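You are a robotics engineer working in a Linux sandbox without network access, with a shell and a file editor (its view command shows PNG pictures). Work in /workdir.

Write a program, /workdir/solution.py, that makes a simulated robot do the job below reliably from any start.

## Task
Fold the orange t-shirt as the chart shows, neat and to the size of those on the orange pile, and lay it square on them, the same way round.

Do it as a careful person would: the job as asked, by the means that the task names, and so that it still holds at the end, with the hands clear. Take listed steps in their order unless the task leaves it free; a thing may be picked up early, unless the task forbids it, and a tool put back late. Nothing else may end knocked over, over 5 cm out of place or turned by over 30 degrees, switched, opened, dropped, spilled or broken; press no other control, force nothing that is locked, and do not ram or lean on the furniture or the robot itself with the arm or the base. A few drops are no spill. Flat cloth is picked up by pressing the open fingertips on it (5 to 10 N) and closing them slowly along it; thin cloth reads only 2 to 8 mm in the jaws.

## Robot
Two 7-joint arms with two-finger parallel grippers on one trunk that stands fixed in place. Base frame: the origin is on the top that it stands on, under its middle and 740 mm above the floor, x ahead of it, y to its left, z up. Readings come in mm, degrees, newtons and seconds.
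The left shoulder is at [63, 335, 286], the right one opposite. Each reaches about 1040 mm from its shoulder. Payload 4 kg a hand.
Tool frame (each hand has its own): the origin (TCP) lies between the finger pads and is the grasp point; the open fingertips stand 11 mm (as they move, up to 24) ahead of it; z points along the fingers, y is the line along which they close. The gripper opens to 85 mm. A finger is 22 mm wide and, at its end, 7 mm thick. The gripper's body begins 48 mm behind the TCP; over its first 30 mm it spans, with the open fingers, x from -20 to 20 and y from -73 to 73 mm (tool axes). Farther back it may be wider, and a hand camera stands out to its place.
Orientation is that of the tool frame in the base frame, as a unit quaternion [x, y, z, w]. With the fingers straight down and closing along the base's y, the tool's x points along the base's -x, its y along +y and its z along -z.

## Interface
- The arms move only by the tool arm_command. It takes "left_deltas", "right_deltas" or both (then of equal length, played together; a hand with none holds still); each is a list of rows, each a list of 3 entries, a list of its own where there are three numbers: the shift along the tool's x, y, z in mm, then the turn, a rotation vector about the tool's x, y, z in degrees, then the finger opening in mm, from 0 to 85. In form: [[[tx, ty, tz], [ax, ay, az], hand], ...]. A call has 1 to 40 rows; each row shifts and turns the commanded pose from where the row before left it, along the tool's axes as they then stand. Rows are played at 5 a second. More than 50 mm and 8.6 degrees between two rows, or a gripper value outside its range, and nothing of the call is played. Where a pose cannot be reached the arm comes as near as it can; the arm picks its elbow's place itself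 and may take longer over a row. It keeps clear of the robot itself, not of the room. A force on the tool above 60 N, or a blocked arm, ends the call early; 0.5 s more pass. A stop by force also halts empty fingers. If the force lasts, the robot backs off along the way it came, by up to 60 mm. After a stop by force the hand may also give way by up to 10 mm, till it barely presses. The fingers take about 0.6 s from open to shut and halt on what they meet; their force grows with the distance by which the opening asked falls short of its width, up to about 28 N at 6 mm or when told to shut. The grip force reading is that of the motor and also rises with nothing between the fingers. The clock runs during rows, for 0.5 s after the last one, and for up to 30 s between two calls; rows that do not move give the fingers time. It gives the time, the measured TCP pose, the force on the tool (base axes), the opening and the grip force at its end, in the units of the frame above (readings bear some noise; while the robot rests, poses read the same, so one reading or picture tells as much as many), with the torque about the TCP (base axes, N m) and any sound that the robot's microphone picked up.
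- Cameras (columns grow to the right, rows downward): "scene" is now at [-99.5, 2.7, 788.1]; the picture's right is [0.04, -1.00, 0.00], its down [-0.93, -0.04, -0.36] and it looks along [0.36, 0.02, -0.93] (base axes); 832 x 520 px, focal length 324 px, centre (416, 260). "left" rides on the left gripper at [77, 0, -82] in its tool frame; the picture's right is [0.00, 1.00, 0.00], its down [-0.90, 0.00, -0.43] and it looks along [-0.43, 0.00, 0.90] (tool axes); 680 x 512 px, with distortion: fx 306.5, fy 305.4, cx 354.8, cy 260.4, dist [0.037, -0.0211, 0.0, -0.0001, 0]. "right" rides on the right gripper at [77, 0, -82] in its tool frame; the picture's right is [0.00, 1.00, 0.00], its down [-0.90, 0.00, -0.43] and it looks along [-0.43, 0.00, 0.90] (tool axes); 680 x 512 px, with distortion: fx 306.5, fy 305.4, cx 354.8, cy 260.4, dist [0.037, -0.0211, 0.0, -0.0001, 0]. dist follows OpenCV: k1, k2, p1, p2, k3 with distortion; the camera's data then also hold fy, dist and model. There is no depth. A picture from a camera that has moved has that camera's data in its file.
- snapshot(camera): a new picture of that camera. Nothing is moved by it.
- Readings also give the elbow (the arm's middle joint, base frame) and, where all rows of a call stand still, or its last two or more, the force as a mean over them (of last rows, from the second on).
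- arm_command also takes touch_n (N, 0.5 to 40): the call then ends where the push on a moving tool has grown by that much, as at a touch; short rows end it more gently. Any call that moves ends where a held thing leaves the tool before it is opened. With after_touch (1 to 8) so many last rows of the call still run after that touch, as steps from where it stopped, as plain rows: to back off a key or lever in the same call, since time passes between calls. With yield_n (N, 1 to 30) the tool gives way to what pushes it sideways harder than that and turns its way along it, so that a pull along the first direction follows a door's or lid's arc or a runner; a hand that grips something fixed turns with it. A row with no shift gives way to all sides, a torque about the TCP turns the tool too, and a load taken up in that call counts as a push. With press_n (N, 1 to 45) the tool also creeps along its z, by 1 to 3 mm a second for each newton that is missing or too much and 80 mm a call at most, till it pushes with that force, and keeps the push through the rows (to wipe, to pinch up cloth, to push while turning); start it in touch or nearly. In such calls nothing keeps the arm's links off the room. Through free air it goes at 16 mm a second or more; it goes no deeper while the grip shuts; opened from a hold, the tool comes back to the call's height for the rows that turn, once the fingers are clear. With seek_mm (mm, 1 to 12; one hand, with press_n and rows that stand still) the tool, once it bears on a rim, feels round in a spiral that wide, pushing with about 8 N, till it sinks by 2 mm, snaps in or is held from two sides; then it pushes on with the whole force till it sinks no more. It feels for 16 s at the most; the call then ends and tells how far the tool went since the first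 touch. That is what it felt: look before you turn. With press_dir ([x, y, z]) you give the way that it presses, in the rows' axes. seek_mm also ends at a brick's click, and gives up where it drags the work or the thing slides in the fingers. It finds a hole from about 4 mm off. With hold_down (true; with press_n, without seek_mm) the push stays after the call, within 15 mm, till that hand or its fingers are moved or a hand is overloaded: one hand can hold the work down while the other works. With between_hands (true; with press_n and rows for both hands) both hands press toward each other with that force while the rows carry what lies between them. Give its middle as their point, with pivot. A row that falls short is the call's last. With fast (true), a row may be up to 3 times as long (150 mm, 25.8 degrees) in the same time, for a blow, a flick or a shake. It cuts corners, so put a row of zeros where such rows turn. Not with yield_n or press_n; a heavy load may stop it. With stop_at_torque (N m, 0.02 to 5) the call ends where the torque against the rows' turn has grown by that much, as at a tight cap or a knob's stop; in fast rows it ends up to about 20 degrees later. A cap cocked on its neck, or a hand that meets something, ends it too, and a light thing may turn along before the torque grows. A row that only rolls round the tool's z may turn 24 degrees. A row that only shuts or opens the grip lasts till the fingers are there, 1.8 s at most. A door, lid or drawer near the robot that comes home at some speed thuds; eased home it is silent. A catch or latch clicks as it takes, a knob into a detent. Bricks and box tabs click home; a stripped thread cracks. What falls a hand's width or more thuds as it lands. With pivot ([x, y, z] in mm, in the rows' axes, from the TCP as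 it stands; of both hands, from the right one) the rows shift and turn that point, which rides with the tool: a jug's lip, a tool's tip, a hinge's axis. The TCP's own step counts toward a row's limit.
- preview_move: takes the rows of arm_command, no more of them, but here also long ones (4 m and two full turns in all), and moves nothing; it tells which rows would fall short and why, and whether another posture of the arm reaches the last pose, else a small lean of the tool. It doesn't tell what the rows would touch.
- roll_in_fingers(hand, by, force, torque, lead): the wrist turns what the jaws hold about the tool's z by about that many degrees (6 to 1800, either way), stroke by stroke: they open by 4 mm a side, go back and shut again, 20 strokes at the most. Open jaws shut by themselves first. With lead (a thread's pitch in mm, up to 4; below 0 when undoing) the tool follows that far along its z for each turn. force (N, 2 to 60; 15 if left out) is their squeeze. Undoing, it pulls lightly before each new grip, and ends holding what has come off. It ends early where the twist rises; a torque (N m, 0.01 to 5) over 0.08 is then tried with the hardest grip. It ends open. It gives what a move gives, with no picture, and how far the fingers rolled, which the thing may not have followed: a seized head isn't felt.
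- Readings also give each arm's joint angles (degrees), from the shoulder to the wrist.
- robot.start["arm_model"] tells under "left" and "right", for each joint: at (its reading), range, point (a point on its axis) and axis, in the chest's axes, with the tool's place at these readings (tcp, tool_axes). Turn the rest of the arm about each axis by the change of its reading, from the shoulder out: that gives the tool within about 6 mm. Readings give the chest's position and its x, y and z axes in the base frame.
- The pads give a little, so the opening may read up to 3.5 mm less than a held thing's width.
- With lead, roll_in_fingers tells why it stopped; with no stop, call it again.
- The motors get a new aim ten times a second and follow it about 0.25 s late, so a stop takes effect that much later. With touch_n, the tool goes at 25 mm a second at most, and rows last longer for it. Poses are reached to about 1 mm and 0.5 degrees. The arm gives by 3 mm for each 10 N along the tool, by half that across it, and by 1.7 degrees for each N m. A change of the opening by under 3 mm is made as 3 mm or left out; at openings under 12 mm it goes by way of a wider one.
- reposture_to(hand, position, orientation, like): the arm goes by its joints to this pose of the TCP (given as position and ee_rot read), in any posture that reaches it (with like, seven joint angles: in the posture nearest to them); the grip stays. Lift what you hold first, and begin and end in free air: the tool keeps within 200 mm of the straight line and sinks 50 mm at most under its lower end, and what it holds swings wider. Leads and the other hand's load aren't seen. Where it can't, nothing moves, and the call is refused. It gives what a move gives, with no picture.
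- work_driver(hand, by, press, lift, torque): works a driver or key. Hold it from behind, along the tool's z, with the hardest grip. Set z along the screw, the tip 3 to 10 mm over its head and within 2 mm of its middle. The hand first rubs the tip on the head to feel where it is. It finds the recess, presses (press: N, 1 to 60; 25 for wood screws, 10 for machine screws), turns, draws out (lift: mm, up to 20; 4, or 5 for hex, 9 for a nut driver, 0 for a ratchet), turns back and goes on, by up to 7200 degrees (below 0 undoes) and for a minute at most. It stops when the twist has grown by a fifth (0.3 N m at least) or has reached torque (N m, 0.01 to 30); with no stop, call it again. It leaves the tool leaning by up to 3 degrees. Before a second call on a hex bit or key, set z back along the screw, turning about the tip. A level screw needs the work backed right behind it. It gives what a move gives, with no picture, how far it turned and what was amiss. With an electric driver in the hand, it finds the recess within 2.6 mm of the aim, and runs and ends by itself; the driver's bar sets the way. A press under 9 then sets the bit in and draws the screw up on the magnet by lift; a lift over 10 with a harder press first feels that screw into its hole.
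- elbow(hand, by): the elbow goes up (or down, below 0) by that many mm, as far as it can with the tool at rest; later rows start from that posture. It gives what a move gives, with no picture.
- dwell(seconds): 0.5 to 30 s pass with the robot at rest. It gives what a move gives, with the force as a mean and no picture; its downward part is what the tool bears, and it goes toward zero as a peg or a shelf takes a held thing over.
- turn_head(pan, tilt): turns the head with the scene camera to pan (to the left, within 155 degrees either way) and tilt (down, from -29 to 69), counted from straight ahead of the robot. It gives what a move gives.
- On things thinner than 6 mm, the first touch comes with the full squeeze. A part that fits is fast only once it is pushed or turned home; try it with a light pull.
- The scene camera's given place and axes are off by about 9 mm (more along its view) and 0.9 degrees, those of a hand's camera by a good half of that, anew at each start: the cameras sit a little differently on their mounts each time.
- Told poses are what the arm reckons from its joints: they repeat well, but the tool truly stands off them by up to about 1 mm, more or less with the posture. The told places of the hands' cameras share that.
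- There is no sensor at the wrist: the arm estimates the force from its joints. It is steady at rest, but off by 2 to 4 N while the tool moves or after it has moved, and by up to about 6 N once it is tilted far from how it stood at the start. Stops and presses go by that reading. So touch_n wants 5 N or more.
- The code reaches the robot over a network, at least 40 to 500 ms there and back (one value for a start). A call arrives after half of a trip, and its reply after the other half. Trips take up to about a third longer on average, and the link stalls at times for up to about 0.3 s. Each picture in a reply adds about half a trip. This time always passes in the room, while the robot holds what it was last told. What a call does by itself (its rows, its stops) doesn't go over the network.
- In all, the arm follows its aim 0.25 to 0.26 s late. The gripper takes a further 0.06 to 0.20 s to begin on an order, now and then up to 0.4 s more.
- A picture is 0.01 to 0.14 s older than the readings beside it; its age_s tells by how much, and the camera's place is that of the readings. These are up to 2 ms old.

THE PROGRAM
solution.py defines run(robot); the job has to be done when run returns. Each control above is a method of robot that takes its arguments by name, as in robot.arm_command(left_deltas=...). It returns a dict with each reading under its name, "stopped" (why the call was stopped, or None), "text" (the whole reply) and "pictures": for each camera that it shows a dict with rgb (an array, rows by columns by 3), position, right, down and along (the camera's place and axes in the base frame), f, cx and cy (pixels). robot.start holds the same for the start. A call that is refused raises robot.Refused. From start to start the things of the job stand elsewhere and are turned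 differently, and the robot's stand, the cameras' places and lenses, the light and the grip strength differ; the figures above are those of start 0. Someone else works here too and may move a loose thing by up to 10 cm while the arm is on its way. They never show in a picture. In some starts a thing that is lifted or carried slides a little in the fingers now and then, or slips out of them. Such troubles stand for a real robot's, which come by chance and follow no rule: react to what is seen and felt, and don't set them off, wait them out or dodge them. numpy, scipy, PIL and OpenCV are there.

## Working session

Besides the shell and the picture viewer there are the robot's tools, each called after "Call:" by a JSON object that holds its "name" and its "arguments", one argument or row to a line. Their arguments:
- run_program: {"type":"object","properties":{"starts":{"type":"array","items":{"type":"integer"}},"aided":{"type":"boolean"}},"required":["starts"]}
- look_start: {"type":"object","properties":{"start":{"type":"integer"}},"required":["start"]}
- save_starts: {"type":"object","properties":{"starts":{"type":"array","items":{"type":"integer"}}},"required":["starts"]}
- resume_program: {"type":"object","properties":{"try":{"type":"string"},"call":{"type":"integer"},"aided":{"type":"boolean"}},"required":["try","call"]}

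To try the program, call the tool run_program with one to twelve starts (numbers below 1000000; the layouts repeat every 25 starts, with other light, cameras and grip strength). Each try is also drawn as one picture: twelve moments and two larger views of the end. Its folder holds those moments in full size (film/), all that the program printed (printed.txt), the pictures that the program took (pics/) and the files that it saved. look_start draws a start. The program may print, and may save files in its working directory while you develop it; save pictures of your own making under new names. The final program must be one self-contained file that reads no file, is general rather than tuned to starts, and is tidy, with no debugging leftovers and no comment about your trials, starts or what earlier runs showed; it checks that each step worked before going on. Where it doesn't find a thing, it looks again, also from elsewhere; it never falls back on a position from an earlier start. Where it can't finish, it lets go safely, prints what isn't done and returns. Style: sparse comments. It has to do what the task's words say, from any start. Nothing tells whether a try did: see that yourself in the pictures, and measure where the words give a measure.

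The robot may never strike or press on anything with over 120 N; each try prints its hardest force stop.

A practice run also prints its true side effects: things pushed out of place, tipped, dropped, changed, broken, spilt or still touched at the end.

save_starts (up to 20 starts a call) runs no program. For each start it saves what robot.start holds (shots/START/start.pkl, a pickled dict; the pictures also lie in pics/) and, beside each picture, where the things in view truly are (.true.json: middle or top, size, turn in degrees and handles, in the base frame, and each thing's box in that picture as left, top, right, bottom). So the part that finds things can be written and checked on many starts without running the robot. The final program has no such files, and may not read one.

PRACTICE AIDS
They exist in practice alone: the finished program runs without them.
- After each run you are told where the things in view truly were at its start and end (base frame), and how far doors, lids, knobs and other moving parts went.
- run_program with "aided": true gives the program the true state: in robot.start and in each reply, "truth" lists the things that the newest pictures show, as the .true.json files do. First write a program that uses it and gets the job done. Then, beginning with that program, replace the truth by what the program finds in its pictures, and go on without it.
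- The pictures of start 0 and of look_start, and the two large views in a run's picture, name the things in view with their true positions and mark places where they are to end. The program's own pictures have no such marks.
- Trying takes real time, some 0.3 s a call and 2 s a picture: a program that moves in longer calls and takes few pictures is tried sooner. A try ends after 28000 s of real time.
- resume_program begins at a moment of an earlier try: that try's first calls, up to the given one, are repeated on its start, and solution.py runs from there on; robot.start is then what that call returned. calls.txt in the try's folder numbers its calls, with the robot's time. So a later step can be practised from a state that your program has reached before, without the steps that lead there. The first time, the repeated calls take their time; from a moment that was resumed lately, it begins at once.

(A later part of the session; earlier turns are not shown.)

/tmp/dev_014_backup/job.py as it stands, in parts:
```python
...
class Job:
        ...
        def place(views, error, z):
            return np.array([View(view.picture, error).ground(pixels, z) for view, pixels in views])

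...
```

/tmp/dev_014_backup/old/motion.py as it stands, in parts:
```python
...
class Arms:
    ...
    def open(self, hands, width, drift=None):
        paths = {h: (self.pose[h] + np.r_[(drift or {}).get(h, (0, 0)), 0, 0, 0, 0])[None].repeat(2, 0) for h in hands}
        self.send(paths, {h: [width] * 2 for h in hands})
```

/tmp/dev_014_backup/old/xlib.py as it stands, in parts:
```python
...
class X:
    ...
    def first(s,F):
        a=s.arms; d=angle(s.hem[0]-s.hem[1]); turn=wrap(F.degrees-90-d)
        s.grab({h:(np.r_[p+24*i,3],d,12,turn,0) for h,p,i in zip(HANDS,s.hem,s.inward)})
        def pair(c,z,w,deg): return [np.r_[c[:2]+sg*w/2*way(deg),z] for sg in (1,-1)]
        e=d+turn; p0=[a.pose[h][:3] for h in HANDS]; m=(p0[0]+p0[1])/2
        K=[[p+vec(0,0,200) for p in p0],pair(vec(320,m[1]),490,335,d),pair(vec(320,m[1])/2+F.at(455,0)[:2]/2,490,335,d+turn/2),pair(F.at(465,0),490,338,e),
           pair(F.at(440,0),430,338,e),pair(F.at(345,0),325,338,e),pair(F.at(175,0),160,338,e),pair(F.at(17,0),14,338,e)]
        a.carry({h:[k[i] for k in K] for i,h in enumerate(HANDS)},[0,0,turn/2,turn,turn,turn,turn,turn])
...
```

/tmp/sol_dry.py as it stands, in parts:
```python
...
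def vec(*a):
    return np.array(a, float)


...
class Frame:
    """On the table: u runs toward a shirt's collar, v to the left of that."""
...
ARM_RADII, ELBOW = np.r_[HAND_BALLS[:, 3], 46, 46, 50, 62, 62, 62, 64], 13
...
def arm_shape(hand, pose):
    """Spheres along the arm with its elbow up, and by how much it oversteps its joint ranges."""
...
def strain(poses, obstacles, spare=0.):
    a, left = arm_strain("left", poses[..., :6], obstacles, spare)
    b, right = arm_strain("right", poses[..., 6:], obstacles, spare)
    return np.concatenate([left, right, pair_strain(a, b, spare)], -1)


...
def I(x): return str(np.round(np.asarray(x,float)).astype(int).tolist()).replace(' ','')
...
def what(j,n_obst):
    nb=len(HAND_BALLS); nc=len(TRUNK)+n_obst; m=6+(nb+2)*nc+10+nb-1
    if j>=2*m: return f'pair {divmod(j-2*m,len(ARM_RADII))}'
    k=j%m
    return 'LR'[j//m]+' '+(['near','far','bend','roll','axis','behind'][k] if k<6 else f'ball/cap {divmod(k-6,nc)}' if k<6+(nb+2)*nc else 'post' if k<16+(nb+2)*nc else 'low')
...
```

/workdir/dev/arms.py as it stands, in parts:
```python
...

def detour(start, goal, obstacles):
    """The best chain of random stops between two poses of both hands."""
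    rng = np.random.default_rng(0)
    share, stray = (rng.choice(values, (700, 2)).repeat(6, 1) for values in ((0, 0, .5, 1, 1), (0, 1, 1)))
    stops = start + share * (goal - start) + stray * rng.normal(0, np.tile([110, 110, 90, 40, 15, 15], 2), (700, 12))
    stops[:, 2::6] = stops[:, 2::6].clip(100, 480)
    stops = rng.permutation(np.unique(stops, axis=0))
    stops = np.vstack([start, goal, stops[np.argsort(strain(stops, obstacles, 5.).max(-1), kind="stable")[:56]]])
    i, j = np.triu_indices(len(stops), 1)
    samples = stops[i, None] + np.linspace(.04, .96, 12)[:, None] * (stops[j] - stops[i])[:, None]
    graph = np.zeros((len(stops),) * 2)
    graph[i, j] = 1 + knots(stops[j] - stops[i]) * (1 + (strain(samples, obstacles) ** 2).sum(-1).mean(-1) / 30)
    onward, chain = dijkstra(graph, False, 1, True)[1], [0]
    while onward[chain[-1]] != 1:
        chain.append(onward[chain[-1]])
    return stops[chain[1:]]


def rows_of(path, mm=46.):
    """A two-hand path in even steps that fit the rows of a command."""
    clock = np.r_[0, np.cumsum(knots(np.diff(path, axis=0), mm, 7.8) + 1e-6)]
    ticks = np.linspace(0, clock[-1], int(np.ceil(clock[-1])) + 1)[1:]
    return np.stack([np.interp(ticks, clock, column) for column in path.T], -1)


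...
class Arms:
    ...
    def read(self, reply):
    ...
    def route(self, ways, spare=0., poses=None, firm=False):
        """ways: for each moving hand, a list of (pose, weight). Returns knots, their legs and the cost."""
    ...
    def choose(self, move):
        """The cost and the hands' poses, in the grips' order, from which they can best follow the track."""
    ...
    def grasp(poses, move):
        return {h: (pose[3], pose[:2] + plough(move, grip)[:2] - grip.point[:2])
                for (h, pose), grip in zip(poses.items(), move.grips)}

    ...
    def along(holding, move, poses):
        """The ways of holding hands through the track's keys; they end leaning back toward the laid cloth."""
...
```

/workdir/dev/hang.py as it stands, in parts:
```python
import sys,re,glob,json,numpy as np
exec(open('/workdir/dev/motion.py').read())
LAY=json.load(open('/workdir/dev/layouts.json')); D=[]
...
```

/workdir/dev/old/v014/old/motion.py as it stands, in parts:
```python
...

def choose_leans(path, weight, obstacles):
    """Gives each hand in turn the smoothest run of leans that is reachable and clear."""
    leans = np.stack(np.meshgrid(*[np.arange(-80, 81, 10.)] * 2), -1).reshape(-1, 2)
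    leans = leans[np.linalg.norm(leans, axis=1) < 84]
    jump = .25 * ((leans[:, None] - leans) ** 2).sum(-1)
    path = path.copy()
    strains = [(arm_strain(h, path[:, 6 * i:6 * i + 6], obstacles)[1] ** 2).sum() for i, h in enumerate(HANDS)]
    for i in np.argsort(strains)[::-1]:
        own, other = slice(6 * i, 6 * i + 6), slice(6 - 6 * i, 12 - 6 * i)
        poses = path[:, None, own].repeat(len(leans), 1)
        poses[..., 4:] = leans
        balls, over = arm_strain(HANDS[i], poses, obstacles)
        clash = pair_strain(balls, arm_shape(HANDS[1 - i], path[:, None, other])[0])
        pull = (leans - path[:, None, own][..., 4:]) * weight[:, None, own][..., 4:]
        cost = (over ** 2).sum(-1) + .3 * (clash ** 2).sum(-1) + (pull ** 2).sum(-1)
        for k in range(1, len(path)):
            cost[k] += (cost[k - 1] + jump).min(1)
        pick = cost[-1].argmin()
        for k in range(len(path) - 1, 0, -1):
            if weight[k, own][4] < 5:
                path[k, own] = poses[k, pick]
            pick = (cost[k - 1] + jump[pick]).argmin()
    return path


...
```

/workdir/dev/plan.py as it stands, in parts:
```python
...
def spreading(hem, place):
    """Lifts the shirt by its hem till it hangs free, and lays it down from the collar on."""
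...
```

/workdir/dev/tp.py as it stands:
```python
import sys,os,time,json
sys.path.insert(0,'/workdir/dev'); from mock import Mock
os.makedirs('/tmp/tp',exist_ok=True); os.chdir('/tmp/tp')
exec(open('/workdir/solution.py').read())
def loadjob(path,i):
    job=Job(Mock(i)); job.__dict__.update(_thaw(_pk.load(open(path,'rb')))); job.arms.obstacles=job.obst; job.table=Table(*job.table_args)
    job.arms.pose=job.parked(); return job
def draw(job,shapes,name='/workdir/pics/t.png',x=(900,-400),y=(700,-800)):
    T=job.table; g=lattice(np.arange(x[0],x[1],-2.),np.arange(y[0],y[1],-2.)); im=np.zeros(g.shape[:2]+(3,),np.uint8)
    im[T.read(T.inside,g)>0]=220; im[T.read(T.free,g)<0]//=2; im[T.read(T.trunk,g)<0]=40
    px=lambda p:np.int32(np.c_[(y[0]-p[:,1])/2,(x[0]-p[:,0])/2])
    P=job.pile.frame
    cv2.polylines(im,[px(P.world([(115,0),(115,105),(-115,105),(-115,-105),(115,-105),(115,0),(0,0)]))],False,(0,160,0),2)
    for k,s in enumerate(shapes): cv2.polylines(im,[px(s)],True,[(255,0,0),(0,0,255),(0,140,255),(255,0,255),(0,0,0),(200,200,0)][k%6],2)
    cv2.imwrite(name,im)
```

View /workdir/pics/t2.png

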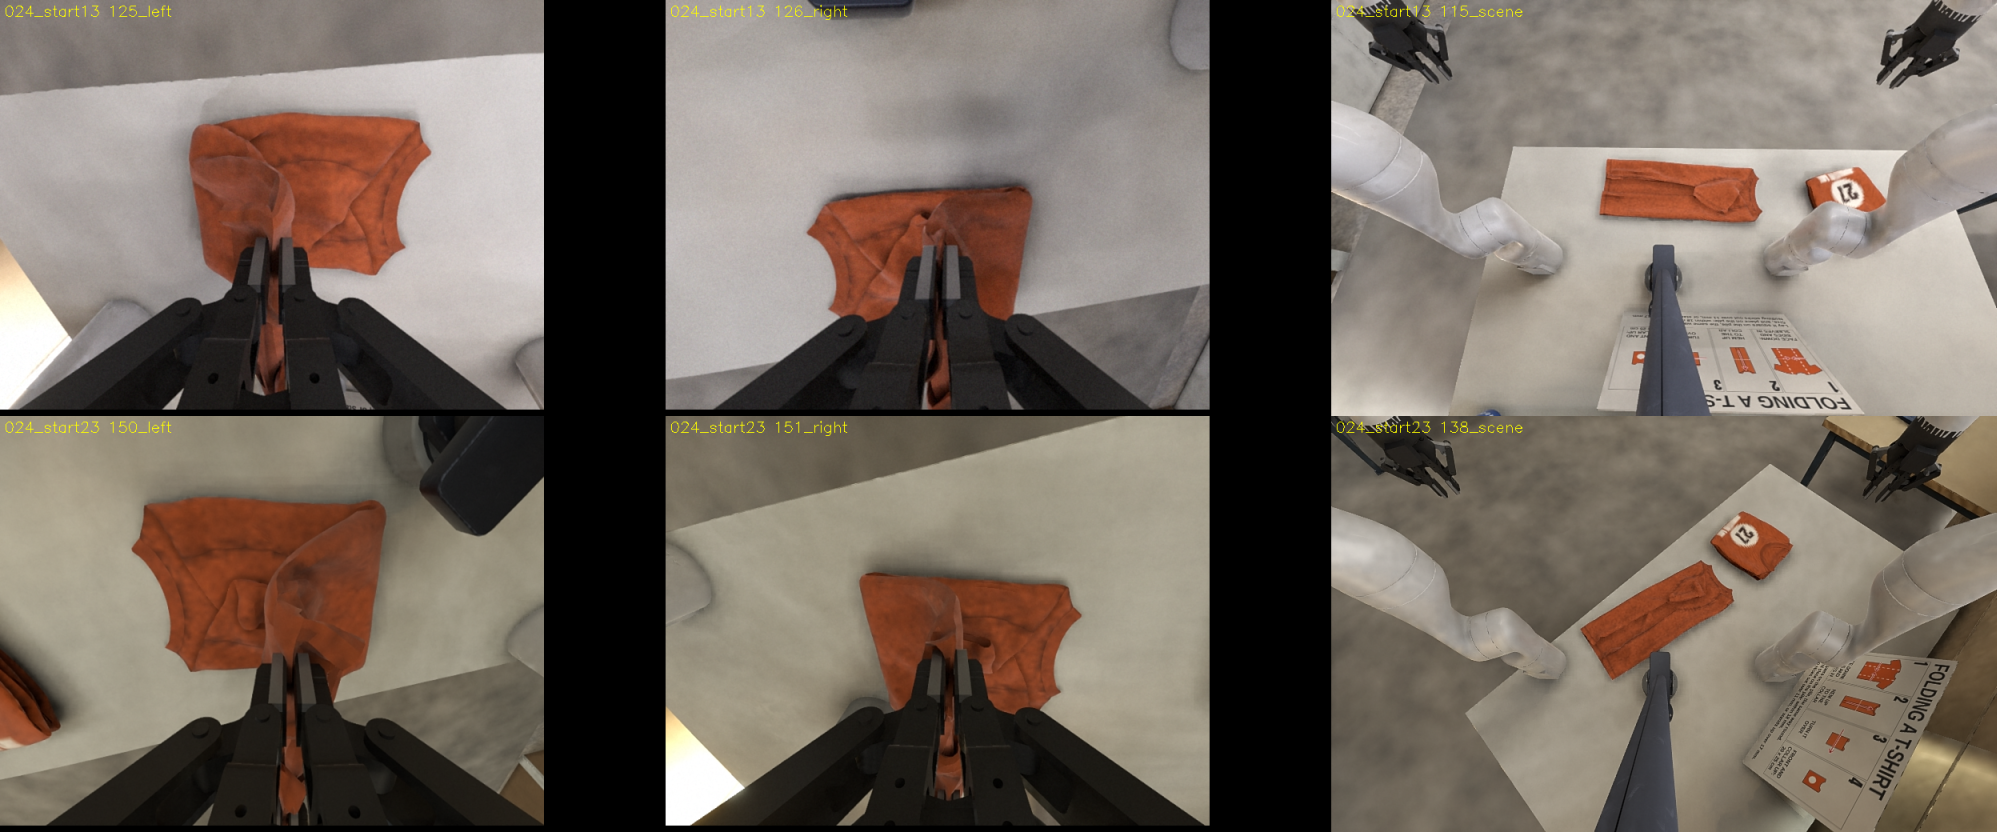

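View /workdir/pics/t.png

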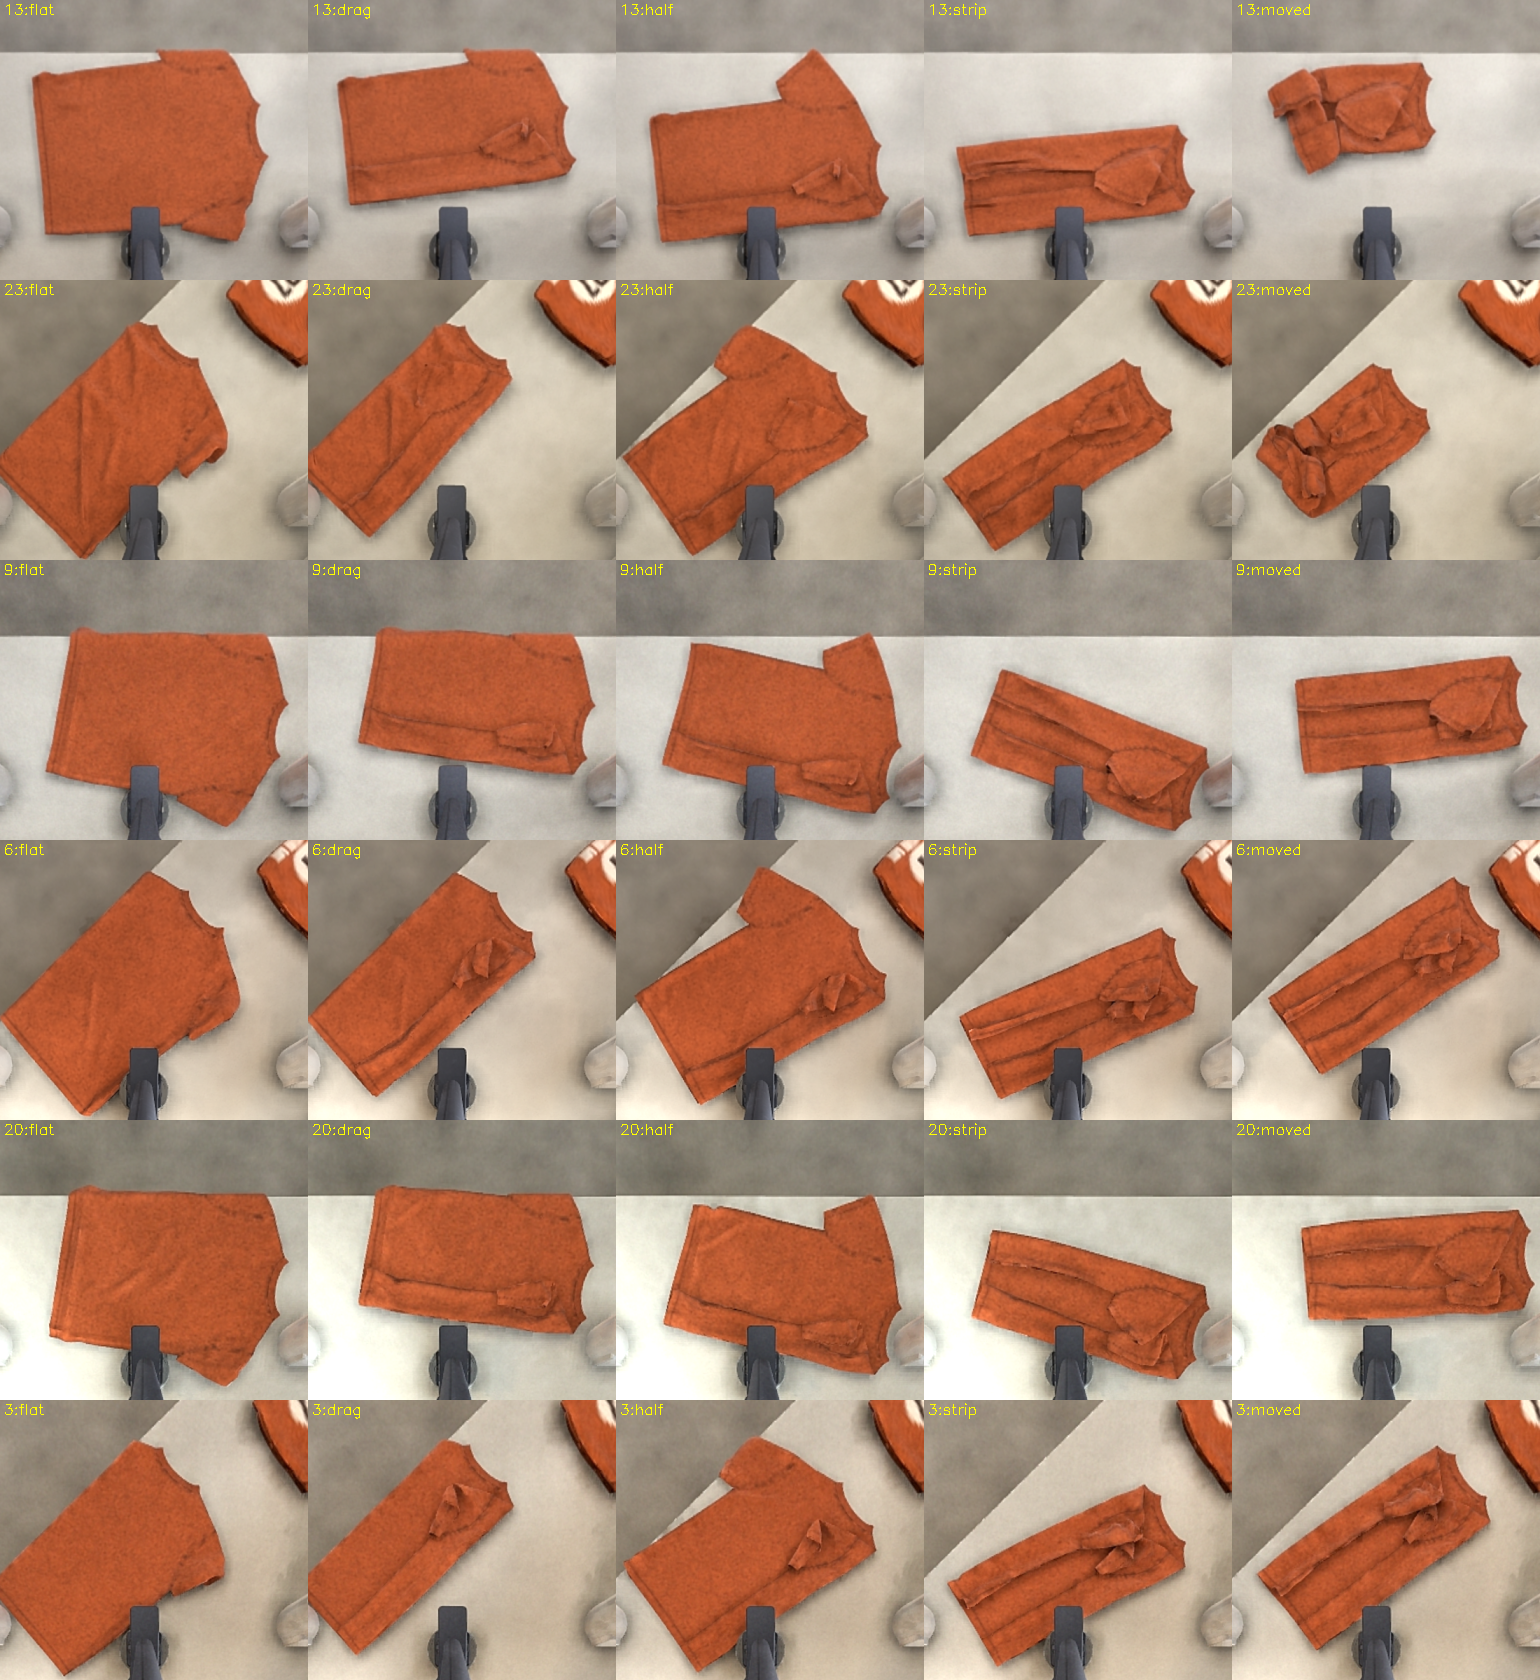

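```bash
cd /workdir && cat > /tmp/x.py <<'P'
exec(open('/workdir/dev/tp.py').read())
job=loadjob('/workdir/runs/024_start0/state_spread().pkl',0); A=job.arms
def show(place,full=False):
    m=spreading(job.hem,place); c,poses=A.choose(m)
    path,legs,cost=A.route(A.along(A.grasp(poses,m),m,poses),2.,poses,firm=True)
    s=strain(path,A.obstacles)
    print(I(place.origin),place.degrees,'cost',int(c),'route',int(cost),'max',int(s.max()))
    if full:
        for p,l,x in zip(path,legs,s): print(l,I(p),int(x.max()),what(int(x.argmax()),len(A.obstacles)) if x.max()>0 else '', I(arm_shape('right',p[6:])[0][ELBOW]))
show(job.first,True)
for dy in (20,40,60): show(Frame(job.first.origin+vec(0,dy),260))
for a in (264,268,272): show(Frame(job.first.origin,a))
P
OMP_NUM_THREADS=1 python3 /tmp/x.py; sed -n '/STEP fold_side(1/,/^crease/p' runs/024_start9/log.txt | cut -c1-170
```

```text
[252,166] 260.0 cost 811 route 1152 max 7
0 [189,10,4,8,0,0,221,-267,7,188,-16,-2] 0  [279,-264,639]
0 [189,10,28,8,0,0,221,-267,31,188,-17,-1] 0  [255,-277,655]
0 [189,10,53,8,0,0,221,-267,55,188,-19,-1] 0  [232,-288,668]
0 [189,10,78,8,0,0,221,-267,79,188,-19,-1] 0  [203,-295,680]
0 [189,10,102,8,0,0,221,-267,104,188,-19,-1] 0  [175,-302,690]
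0 [189,10,126,8,0,0,221,-267,128,188,-15,-1] 0  [126,-312,701]
0 [189,10,151,8,0,0,221,-267,152,188,-11,0] 0  [78,-325,707]
0 [189,10,176,8,0,0,221,-267,176,188,-11,0] 0  [56,-331,707]
0 [189,10,200,8,0,0,221,-267,200,188,-11,0] 0  [37,-337,706]
1 [196,12,224,8,0,0,229,-270,224,188,-11,0] 0  [28,-339,706]
1 [204,15,248,8,0,0,237,-272,248,188,-11,0] 0  [22,-340,705]
1 [211,17,272,8,0,0,244,-274,272,188,-11,0] 0  [19,-340,705]
1 [218,20,297,8,0,0,252,-277,297,188,-11,0] 0  [18,-339,705]
1 [225,22,321,8,0,0,259,-279,321,188,-11,0] 0  [18,-339,705]
1 [232,24,345,8,0,0,267,-281,345,188,-11,0] 0  [21,-337,705]
1 [239,27,369,8,0,0,275,-284,369,188,-10,0] 0  [26,-336,706]
1 [246,29,393,8,0,0,282,-286,393,188,-10,0] 0  [32,-335,706]
1 [253,32,418,8,0,0,290,-288,417,188,-6,0] 0  [19,-337,705]
1 [260,34,442,8,0,0,297,-291,442,188,-2,0] 0  [7,-339,704]
1 [267,36,466,8,0,-4,305,-293,466,188,2,0] 0  [-4,-341,702]
1 [274,39,490,8,0,-8,312,-295,490,188,7,0] 0  [-12,-342,701]
2 [269,25,490,13,0,-8,333,-302,490,193,7,0] 0  [6,-337,703]
2 [264,11,490,17,0,-8,353,-309,490,197,6,0] 0  [26,-333,706]
2 [259,-4,490,22,0,-8,373,-317,490,202,6,0] 0  [47,-331,707]
2 [254,-18,490,26,0,-8,393,-324,490,206,6,0] 0  [67,-330,707]
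3 [248,-36,490,31,0,-8,409,-327,490,211,6,0] 0  [83,-330,706]
3 [243,-53,490,35,0,-8,426,-331,490,215,6,0] 0  [99,-330,705]
3 [237,-71,490,40,0,-9,442,-334,490,220,6,0] 0  [114,-330,704]
3 [232,-89,490,44,0,-9,458,-337,490,224,7,0] 0  [128,-331,702]
4 [227,-110,490,49,0,-13,470,-338,490,229,7,0] 0  [139,-331,700]
4 [223,-130,490,53,0,-17,482,-338,490,233,7,0] 0  [150,-331,697]
4 [219,-151,490,58,0,-17,494,-338,490,238,8,0] 0  [161,-332,695]
4 [214,-172,490,62,-1,-18,506,-339,490,242,8,0] 0  [171,-332,692]
5 [188,-183,490,64,-1,-19,485,-338,490,244,9,0] 0  [144,-331,698]
5 [162,-194,490,66,-1,-20,463,-337,490,247,9,0] 0 pair (4, 14) [117,-331,703]
5 [136,-206,490,69,-1,-25,442,-336,490,249,10,0] 2 pair (4, 14) [90,-330,706]
5 [110,-217,490,71,-1,-30,420,-335,490,251,11,-1] 3 pair (4, 14) [63,-330,707]
5 [84,-228,490,73,-1,-30,399,-334,490,253,16,-5] 7 pair (4, 14) [15,-334,705]
5 [58,-240,490,76,-1,-30,377,-333,490,256,20,-9] 2 pair (4, 14) [-27,-351,697]
5 [32,-251,490,78,-1,-30,356,-332,490,258,21,-13] 6 pair (4, 14) [-37,-369,694]
5 [5,-262,490,80,0,-30,335,-331,490,260,21,-17] 5 pair (4, 14) [-39,-390,691]
6 [7,-256,475,80,0,-30,336,-325,475,260,21,-14] 3 pair (4, 14) [-49,-386,689]
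6 [8,-250,460,80,0,-30,337,-319,460,260,20,-10] 1 pair (4, 14) [-58,-380,687]
6 [9,-244,445,80,0,-30,338,-313,445,260,16,-10] 4 pair (4, 14) [-37,-368,694]
6 [10,-238,430,80,1,-30,339,-307,430,260,11,-10] 2 pair (4, 15) [-15,-357,699]
7 [13,-222,413,80,1,-25,342,-291,412,260,10,-9] 3 pair (4, 15) [-5,-357,701]
7 [15,-207,395,80,1,-21,344,-275,395,260,10,-9] 2 pair (4, 15) [5,-356,703]
7 [18,-191,378,80,0,-16,347,-260,377,260,5,-5] 2 pair (4, 15) [24,-344,705]
7 [21,-175,360,80,0,-10,350,-244,360,260,1,-1] 0  [47,-334,707]
7 [24,-160,343,80,0,-6,353,-229,342,260,0,-1] 0  [57,-331,707]
7 [26,-144,325,80,0,-1,355,-213,325,260,0,0] 0  [67,-327,707]
8 [30,-123,304,80,0,-1,359,-192,304,260,0,0] 0  [82,-320,706]
8 [34,-102,284,80,-1,-1,363,-171,284,260,0,0] 0  [97,-310,705]
8 [37,-81,263,80,-1,0,366,-150,263,260,0,0] 0  [113,-299,702]
8 [41,-61,243,80,-1,0,370,-129,242,260,0,0] 0  [129,-285,699]
8 [45,-40,222,80,-6,0,374,-108,222,260,0,0] 0  [145,-270,694]
8 [48,-19,201,80,-10,0,378,-87,201,260,0,0] 0  [161,-253,687]
8 [52,2,181,80,-10,0,381,-67,181,260,0,0] 1 L ball/cap (1, 6) [176,-235,679]
8 [56,23,160,80,-9,0,385,-46,160,260,0,0] 0  [191,-216,669]
9 [59,43,142,80,-9,0,388,-26,142,260,0,0] 0  [203,-198,659]
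9 [63,62,124,80,-8,0,392,-7,124,260,0,0] 0  [214,-180,648]
9 [66,82,105,80,-8,0,395,13,105,260,0,0] 0  [225,-162,635]
9 [70,101,87,80,-8,0,399,32,87,260,0,0] 0  [234,-144,621]
9 [73,120,69,80,-8,4,402,52,69,260,0,0] 0  [243,-126,605]
9 [76,140,50,80,-8,8,405,71,50,260,0,0] 0  [251,-109,589]
9 [80,159,32,80,-8,12,409,91,32,260,0,0] 0  [258,-92,571]
9 [83,179,14,80,-8,15,412,110,14,260,0,0] 3 L near [264,-75,552]
[252,186] 260.0 cost 890 route 603 max 0
[252,206] 260.0 cost 781 route 593 max 0
[252,226] 260.0 cost 406 route 340 max 1
[252,166] 264.0 cost 1271 route 1305 max 5
[252,166] 268.0 cost 1337 route 1047 max 10
[252,166] 272.0 cost 838 route 779 max 0
STEP fold_side(1,) at 187.4
side 1 [196,185] -103 [[20,174],[376,262]]
take 61 {'left': '[354,128,4,257,0,0]', 'right': '[359,-239,4,257,0,0]'}
t=193.3 r=1130  | l [353,130,54,257,0,0] e2/0 F[1,2,2] w36.5 | r [358,-241,54,257,0,0] e2/0 F[0,1,-1] w36.0
t=194.4 r=1134  | l [353,128,4,257,0,0] e1/0 F[1,0,2] w36.5 | r [359,-239,5,257,0,0] e1/0 F[0,0,1] w36.0
t=197.7 r=1165  | l [354,127,3,257,0,0] e1/0 F[0,3,8] w2.3 | r [358,-238,3,257,0,0] e2/1 F[0,-1,9] w3.2
t=200.1 r=1187  | l [306,140,40,257,7,-1] e3/0 F[3,2,0] w2.3 | r [228,-209,114,257,6,-7] e3/0 F[0,2,-1] w3.2
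t=202.5 r=1210  | l [254,152,20,257,8,4] e1/0 F[0,0,0] w2.3 | r [86,-175,20,257,14,-16] e0/0 F[2,1,1] w3.2
t=203.8 r=1220  | l [244,154,13,257,7,5] e1/0 F[0,1,1] w26.4 | r [76,-173,15,257,14,-16] e1/0 F[4,1,2] w26.1
t=205.4 r=1234  | l [204,163,15,256,5,9] e0/0 F[1,1,0] w26.4 | r [35,-165,14,257,15,-11] e0/0 F[0,2,2] w26.1
t=208.1 r=1256  | l [254,253,200,242,3,7] e1/0 F[1,0,0] w26.4 | r [139,-246,201,228,7,-12] e1/0 F[1,2,0] w26.1
t=209.8 r=1269  | l [318,365,291,223,2,3] e1/0 F[1,1,1] w26.4 | r [258,-365,290,191,3,-6] e1/0 F[2,0,2] w26.1
   elbow left [79,35] 1.9 [24,-9,23,113,7,74,-46]
   elbow right [118,87] 1.4 [34,-20,22,120,15,77,-5]
t=215.0 r=1306  | l [380,480,329,205,0,0] e2/0 F[2,1,1] w26.4 | r [380,-480,330,155,-1,-2] e1/0 F[0,1,-1] w26.1
## strip t=0 [[192, 181, 12], [249, 159, 16], [27, -153, 28], [26, -189, 15]] [48, -266, 2] top 29.0 c [[119, 209, 12], [-38, -228, 3], [137, -294, 8], [304, 141, 9]]
crease [113,98,80,61]
```

```bash
cd /workdir && cat > /tmp/x.py <<'P'
exec(open('/workdir/dev/tp.py').read())
import inspect
src=open('/workdir/dev/motion.py').read()
src=src[src.index('def choose_leans'):src.index('def detour')]
for run,s in (('024',0),('024',4),('024',6),('024',23),('024',13)):
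  job=loadjob(f'/workdir/runs/{run}_start{s}/state_spread().pkl',s); A=job.arms
  m=spreading(job.hem,job.first)
  exec(src); c,poses=A.choose(m); out=[]
  for order in ('np.argsort(strains)[::-1]','(0,1)','(1,0)','(0,1,0,1)','(1,0,1,0)'):
    for k in ('.3','1'):
      exec(src.replace('np.argsort(strains)[::-1]',order).replace('.3 * (clash',k+' * (clash'))
      t=time.time(); path,legs,cost=A.route(A.along(A.grasp(poses,m),m,poses),2.,poses)
      out.append(f'{order[:9]}/{k}: {int(cost)}({int(strain(rows_of(path),A.obstacles).max())})')
  print(s,int(c),' '.join(out),'%.1f'%(time.time()-t))
P
OMP_NUM_THREADS=1 python3 /tmp/x.py
```

```text
Traceback (most recent call last):
  File "/tmp/x.py", line 4, in <module>
    src=src[src.index('def choose_leans'):src.index('def detour')]
            ~~~~~~~~~^^^^^^^^^^^^^^^^^^^^
ValueError: substring not found
```

```bash
cd /workdir && sed -i "s#/workdir/dev/motion.py#/workdir/solution.py#" /tmp/x.py && OMP_NUM_THREADS=1 python3 /tmp/x.py
```

```text
0 811 np.argsor/.3: 1152(7) np.argsor/1: 882(3) (0,1)/.3: 1152(7) (0,1)/1: 882(3) (1,0)/.3: 671(3) (1,0)/1: 5926(32) (0,1,0,1)/.3: 972(6) (0,1,0,1)/1: 1107(8) (1,0,1,0)/.3: 599(0) (1,0,1,0)/1: 966(1) 0.6
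4 568 np.argsor/.3: 453(0) np.argsor/1: 453(0) (0,1)/.3: 450(0) (0,1)/1: 453(0) (1,0)/.3: 453(0) (1,0)/1: 453(0) (0,1,0,1)/.3: 453(0) (0,1,0,1)/1: 453(0) (1,0,1,0)/.3: 453(0) (1,0,1,0)/1: 453(0) 0.7
6 1023 np.argsor/.3: 589(4) np.argsor/1: 593(4) (0,1)/.3: 589(4) (0,1)/1: 593(4) (1,0)/.3: 614(4) (1,0)/1: 961(12) (0,1,0,1)/.3: 587(4) (0,1,0,1)/1: 589(4) (1,0,1,0)/.3: 589(4) (1,0,1,0)/1: 589(4) 0.7
23 849 np.argsor/.3: 693(3) np.argsor/1: 724(4) (0,1)/.3: 693(3) (0,1)/1: 724(4) (1,0)/.3: 2301(6) (1,0)/1: 742(4) (0,1,0,1)/.3: 1296(5) (0,1,0,1)/1: 758(7) (1,0,1,0)/.3: 1369(3) (1,0,1,0)/1: 684(3) 0.7
13 467 np.argsor/.3: 433(0) np.argsor/1: 455(2) (0,1)/.3: 433(0) (0,1)/1: 455(2) (1,0)/.3: 1390(6) (1,0)/1: 1404(7) (0,1,0,1)/.3: 441(0) (0,1,0,1)/1: 423(0) (1,0,1,0)/.3: 1386(7) (1,0,1,0)/1: 1406(7) 0.8
```

```bash
cd /workdir && python3 dev/grid.py 024 20,11,9,2,4,6,16,3,8 wiped 2 3 "(0,300,0,300)"; cp pics/t.png pics/t2.png; ls runs/024_start6/film runs/024_start6/pics | tail -30 | tr '\n' ' '; grep -n "" runs/024_start6/calls.txt | tail -28 | cut -c1-60 | tr '\n' ';'; grep -A8 "^## laid" runs/024_start6/log.txt | cut -c1-170
```

```text
132_scene.json 132_scene.png 133_scene.json 133_scene.png 146_left.json 146_left.png 147_right.json 147_right.png 162_right.json 162_right.png 177_right.json 177_right.png 179_right.json 179_right.png 181_right.json 181_right.png 191_left.json 191_left.png 192_right.json 192_right.png 196_left.json 196_left.png 198_left.json 198_left.png 206_right.json 206_right.png 216_right.json 216_right.png 218_right.json 218_right.png 157:157 446.2 s arm_command;158:158 446.5 s snapshot;159:159 447.1 s snapshot;160:160 453.5 s arm_command;161:161 455.4 s dwell;162:162 455.8 s snapshot;163:163 460.0 s arm_command;164:164 460.3 s snapshot;165:165 462.2 s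 arm_command;166:166 463.9 s arm_command;167:167 467.1 s arm_command;168:168 470.4 s arm_command;169:169 473.4 s reposture_to;170:170 475.1 s reposture_to;171:171 477.5 s arm_command;172:172 477.9 s snapshot;173:173 480.6 s arm_command;174:174 482.2 s elbow;175:175 483.6 s arm_command;176:176 486.7 s arm_command;177:177 489.1 s arm_command;178:178 490.6 s arm_command;179:179 492.9 s arm_command;180:180 495.3 s arm_command;181:181 495.7 s snapshot;182:182 500.4 s arm_command;183:183 500.8 s snapshot;184:184 506.1 s arm_command;## laid t=0 [[416, -445, 76], [364, -386, 71], [432, -395, 46], [476, -386, 51]] [393, -401, 64] top 84.0 c [[449, -221, 60], [311, -354, 47], [454, -496, 83], [590, -365
t=462.2 r=2455  | l [321,-379,53,134,12,-6] e1/0 F[-1,0,0] w36.5 | r [440,-489,51,133,16,6] e1/0 F[-1,1,1] w35.7
t=463.9 r=2468  | l [291,-408,56,133,8,-10] e1/0 F[0,1,1] w36.5 | r [410,-517,52,133,17,6] e1/0 F[0,0,0] w35.7
STEP smooth() at 463.9
t=467.1 r=2478  | l [331,-1,262,166,4,-6] e1/0 F[0,2,0] w36.5 | r [396,-501,215,143,9,3] e1/0 F[0,0,-2] w35.7
t=470.4 r=2481  | l [380,478,332,205,0,0] e2/0 F[-1,2,0] w36.5 | r [380,-478,330,155,0,0] e1/0 F[0,-1,-1] w35.7
t=477.5 r=2486  | l [381,479,331,205,0,0] e1/0 F[-2,1,-1] w36.5 | r [482,-380,320,173,0,0] e1/0 F[1,1,-1] w85.1
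## wiped t=0 [[387, -471, 52], [343, -421, 57], [429, -398, 47], [473, -389, 50]] [353, -438, 51] top 82.0 c [[448, -224, 60], [286, -380, 45], [429, -520, 53], [587, -37
t=480.6 r=2490  | l [380,478,330,205,0,0] e1/0 F[-1,1,-1] w36.5 | r [378,-332,89,133,18,17] e0/0 F[0,0,-1] w0.0
```

View /workdir/pics/t2.png

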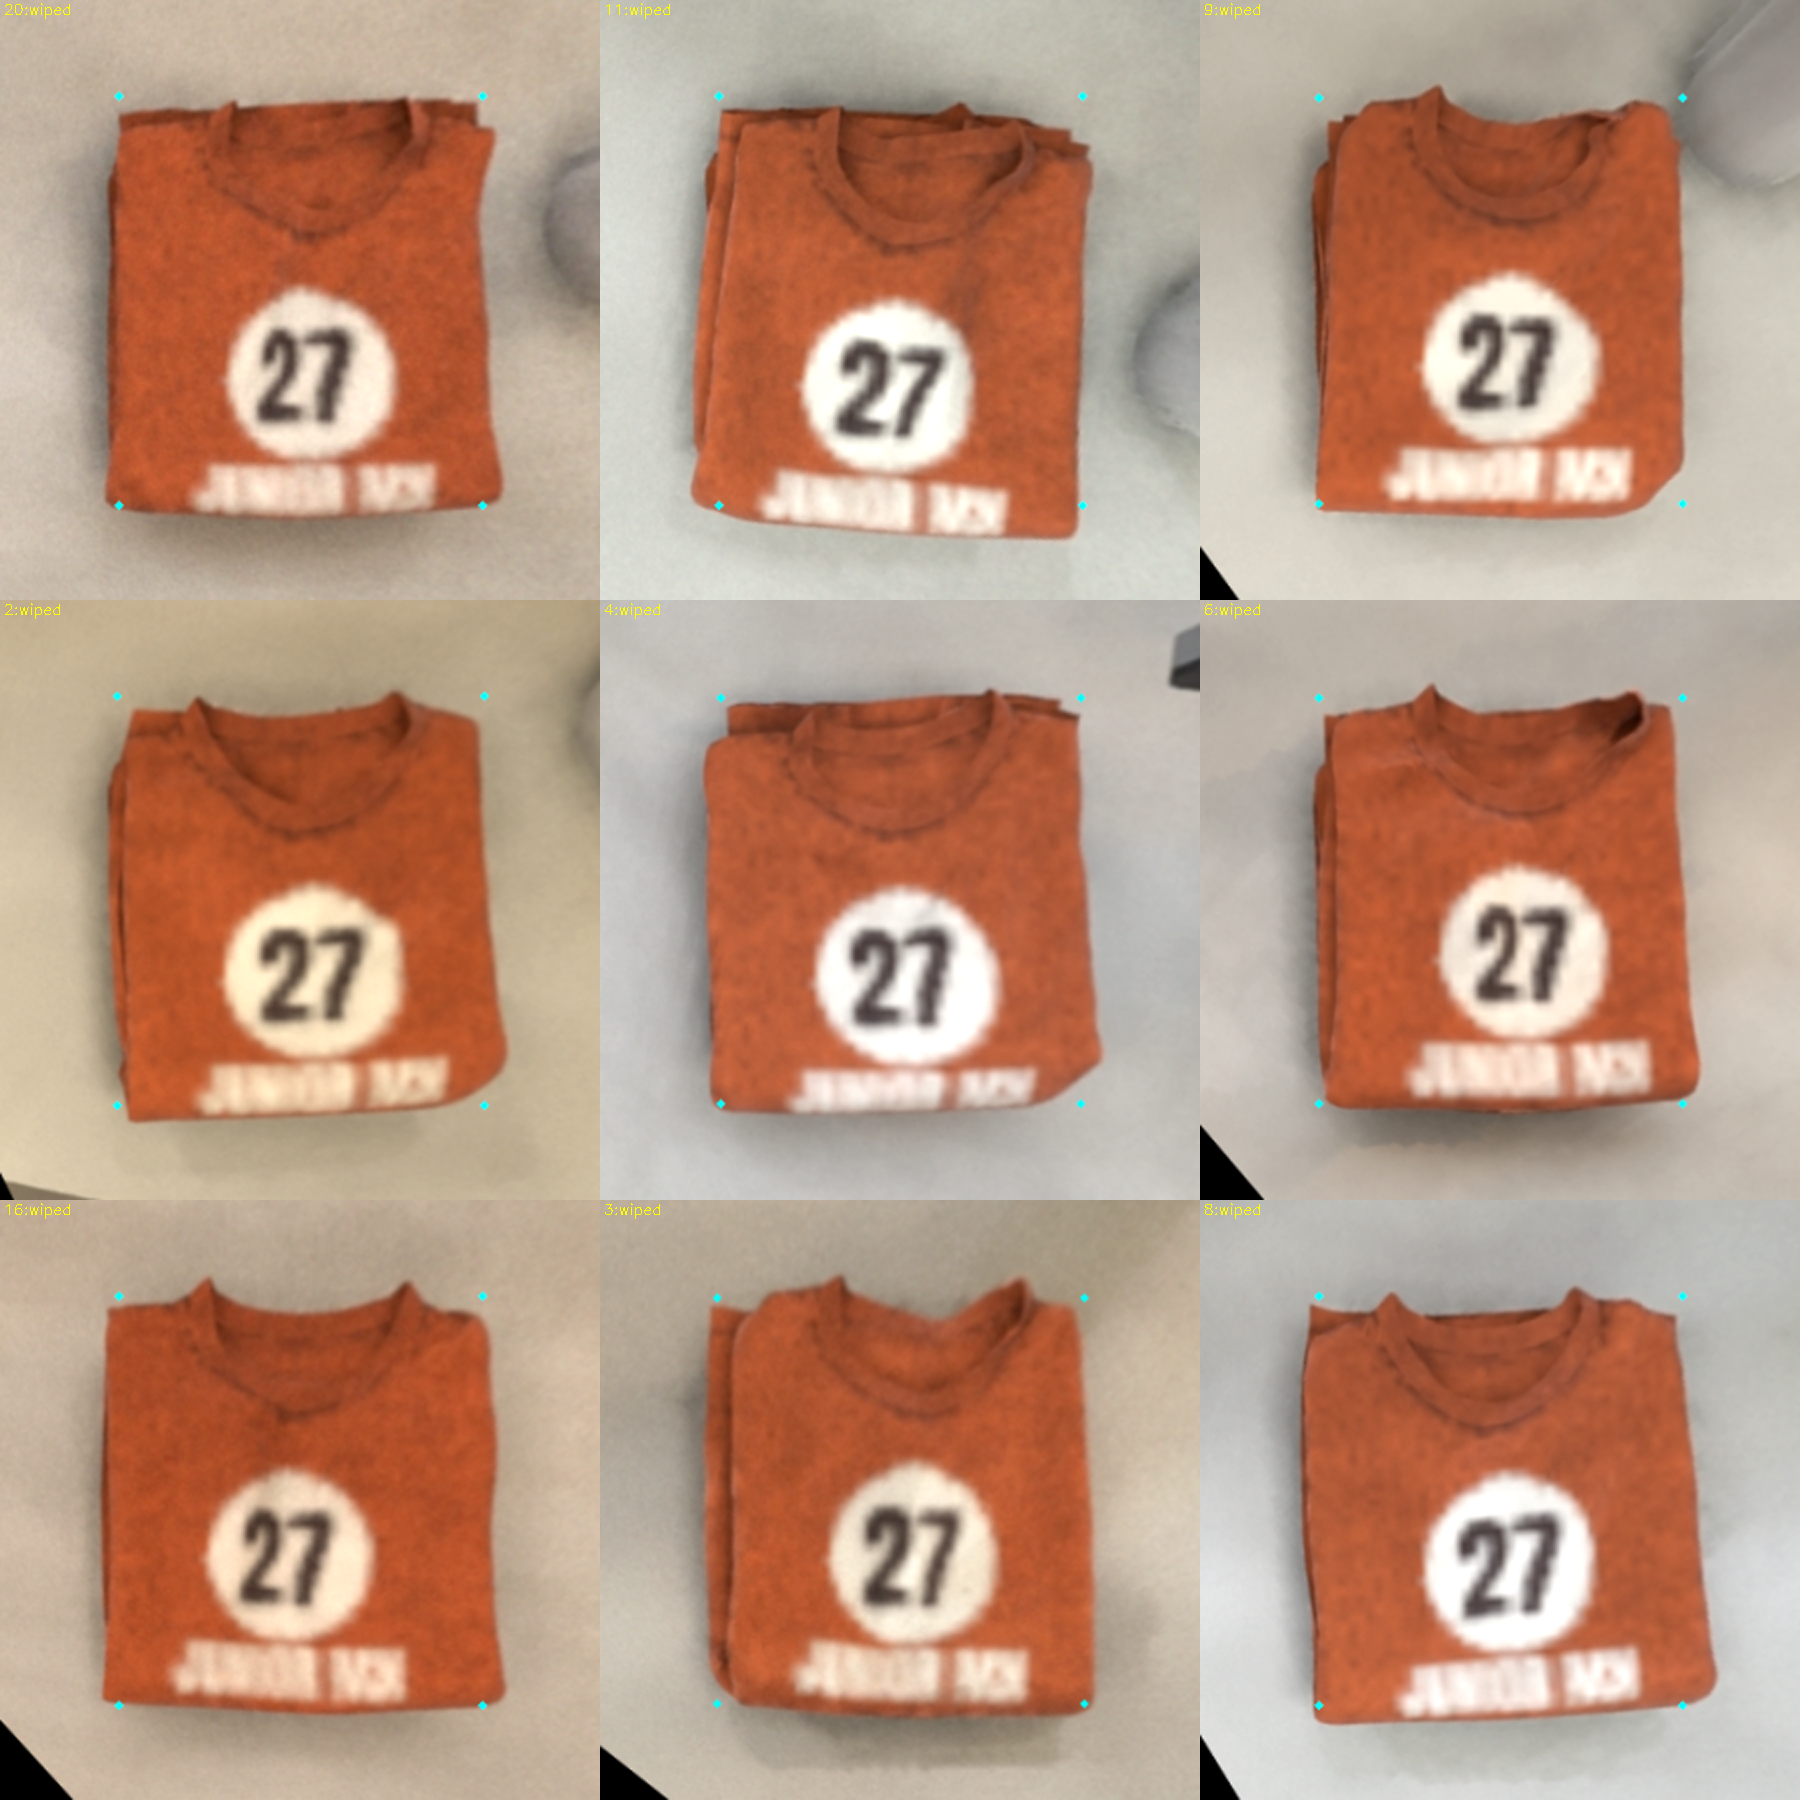

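```bash
cd /workdir && for r in 018 019 024; do for d in runs/${r}_start*; do echo "$(basename $d) $(grep -m1 '^shoulders' $d/log.txt) | pack $(grep '^## pack' $d/log.txt | grep -o 'top [0-9]*' | tail -1) strip $(grep '^## strip' $d/log.txt | grep -o 'top [0-9]*' | tail -1) | end $(grep -E '^## (wiped|end)' $d/log.txt | grep -o 'top [0-9]*' | head -1)"; done; done; python3 dev/grid.py 018 0,1,13,16,17,2,21,4,6,7,8,9 pack1 0.7 6 "(0,300,0,300)"
```

```text
018_start0 shoulders 120.0 [13,2] 1 | pack top 46 strip top 32 | end top 79
018_start1 shoulders 120.0 [11,-14] 4 | pack top 37 strip top 30 | end top 76
018_start13 shoulders 120.0 [-1,-6] 2 | pack top 41 strip top 34 | end top 78
018_start16 shoulders 120.0 [-6,-19] 3 | pack top 50 strip top 29 | end top 92
018_start17 shoulders 75.0 [0,-14] -4 | pack top 37 strip top 32 | end top 74
018_start2 shoulders 165.0 [-7,13] 2 | pack top 43 strip top 30 | end 
018_start21 shoulders 120.0 [7,5] 1 | pack top 43 strip top 33 | end top 76
018_start4 shoulders 120.0 [0,-8] 3 | pack top 40 strip top 33 | end top 78
018_start6 shoulders 120.0 [-15,24] 3 | pack top 54 strip top 33 | end top 86
018_start7 shoulders 120.0 [9,-8] -1 | pack top 43 strip top 29 | end top 77
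018_start8 shoulders 75.0 [7,2] 0 | pack top 39 strip top 32 | end top 76
018_start9 shoulders 165.0 [4,4] -3 | pack top 35 strip top 30 | end 
019_start0 shoulders 165.0 [12,4] 1 | pack top 43 strip top 37 | end top 87
019_start11 shoulders 165.0 [8,0] -2 | pack top 76 strip top 32 | end 
019_start14 shoulders 165.0 [10,-9] -3 | pack top 33 strip top 32 | end top 74
019_start16 shoulders 120.0 [-12,-3] 6 | pack top 42 strip top 30 | end top 75
019_start2 shoulders 165.0 [-2,-1] -1 | pack top 35 strip top 40 | end top 76
019_start20 shoulders 165.0 [7,9] 1 | pack top 79 strip top 33 | end 
019_start23 shoulders 75.0 [-3,-5] -1 | pack top 38 strip top 32 | end top 79
019_start3  | pack  strip top 31 | end 
019_start4 shoulders 165.0 [6,-2] -2 | pack top 40 strip top 29 | end top 79
019_start6 shoulders 75.0 [4,-9] -3 | pack top 35 strip top 36 | end top 74
019_start8  | pack  strip top 26 | end 
019_start9 shoulders 165.0 [5,1] -1 | pack top 45 strip top 34 | end top 78
024_start0  | pack  strip  | end 
024_start11 shoulders 165.0 [-3,3] 0 | pack top 44 strip top 28 | end top 76
024_start13  | pack  strip top 29 | end 
024_start16 shoulders 165.0 [0,-12] 1 | pack top 39 strip top 32 | end top 74
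024_start2 shoulders 165.0 [-5,-9] -4 | pack top 46 strip top 32 | end top 80
024_start20 shoulders 165.0 [-1,-6] 0 | pack top 34 strip top 26 | end top 75
024_start23  | pack  strip top 30 | end 
024_start3 shoulders 165.0 [-6,-23] -1 | pack top 40 strip top 34 | end top 79
024_start4 shoulders 165.0 [-11,-10] -1 | pack top 43 strip top 31 | end top 80
024_start6 shoulders 165.0 [1,-8] -3 | pack top 38 strip top 40 | end top 82
024_start8 shoulders 75.0 [-5,-1] 1 | pack top 33 strip top 31 | end top 71
024_start9 shoulders 165.0 [-1,6] -2 | pack top 45 strip top 29 | end top 78
```

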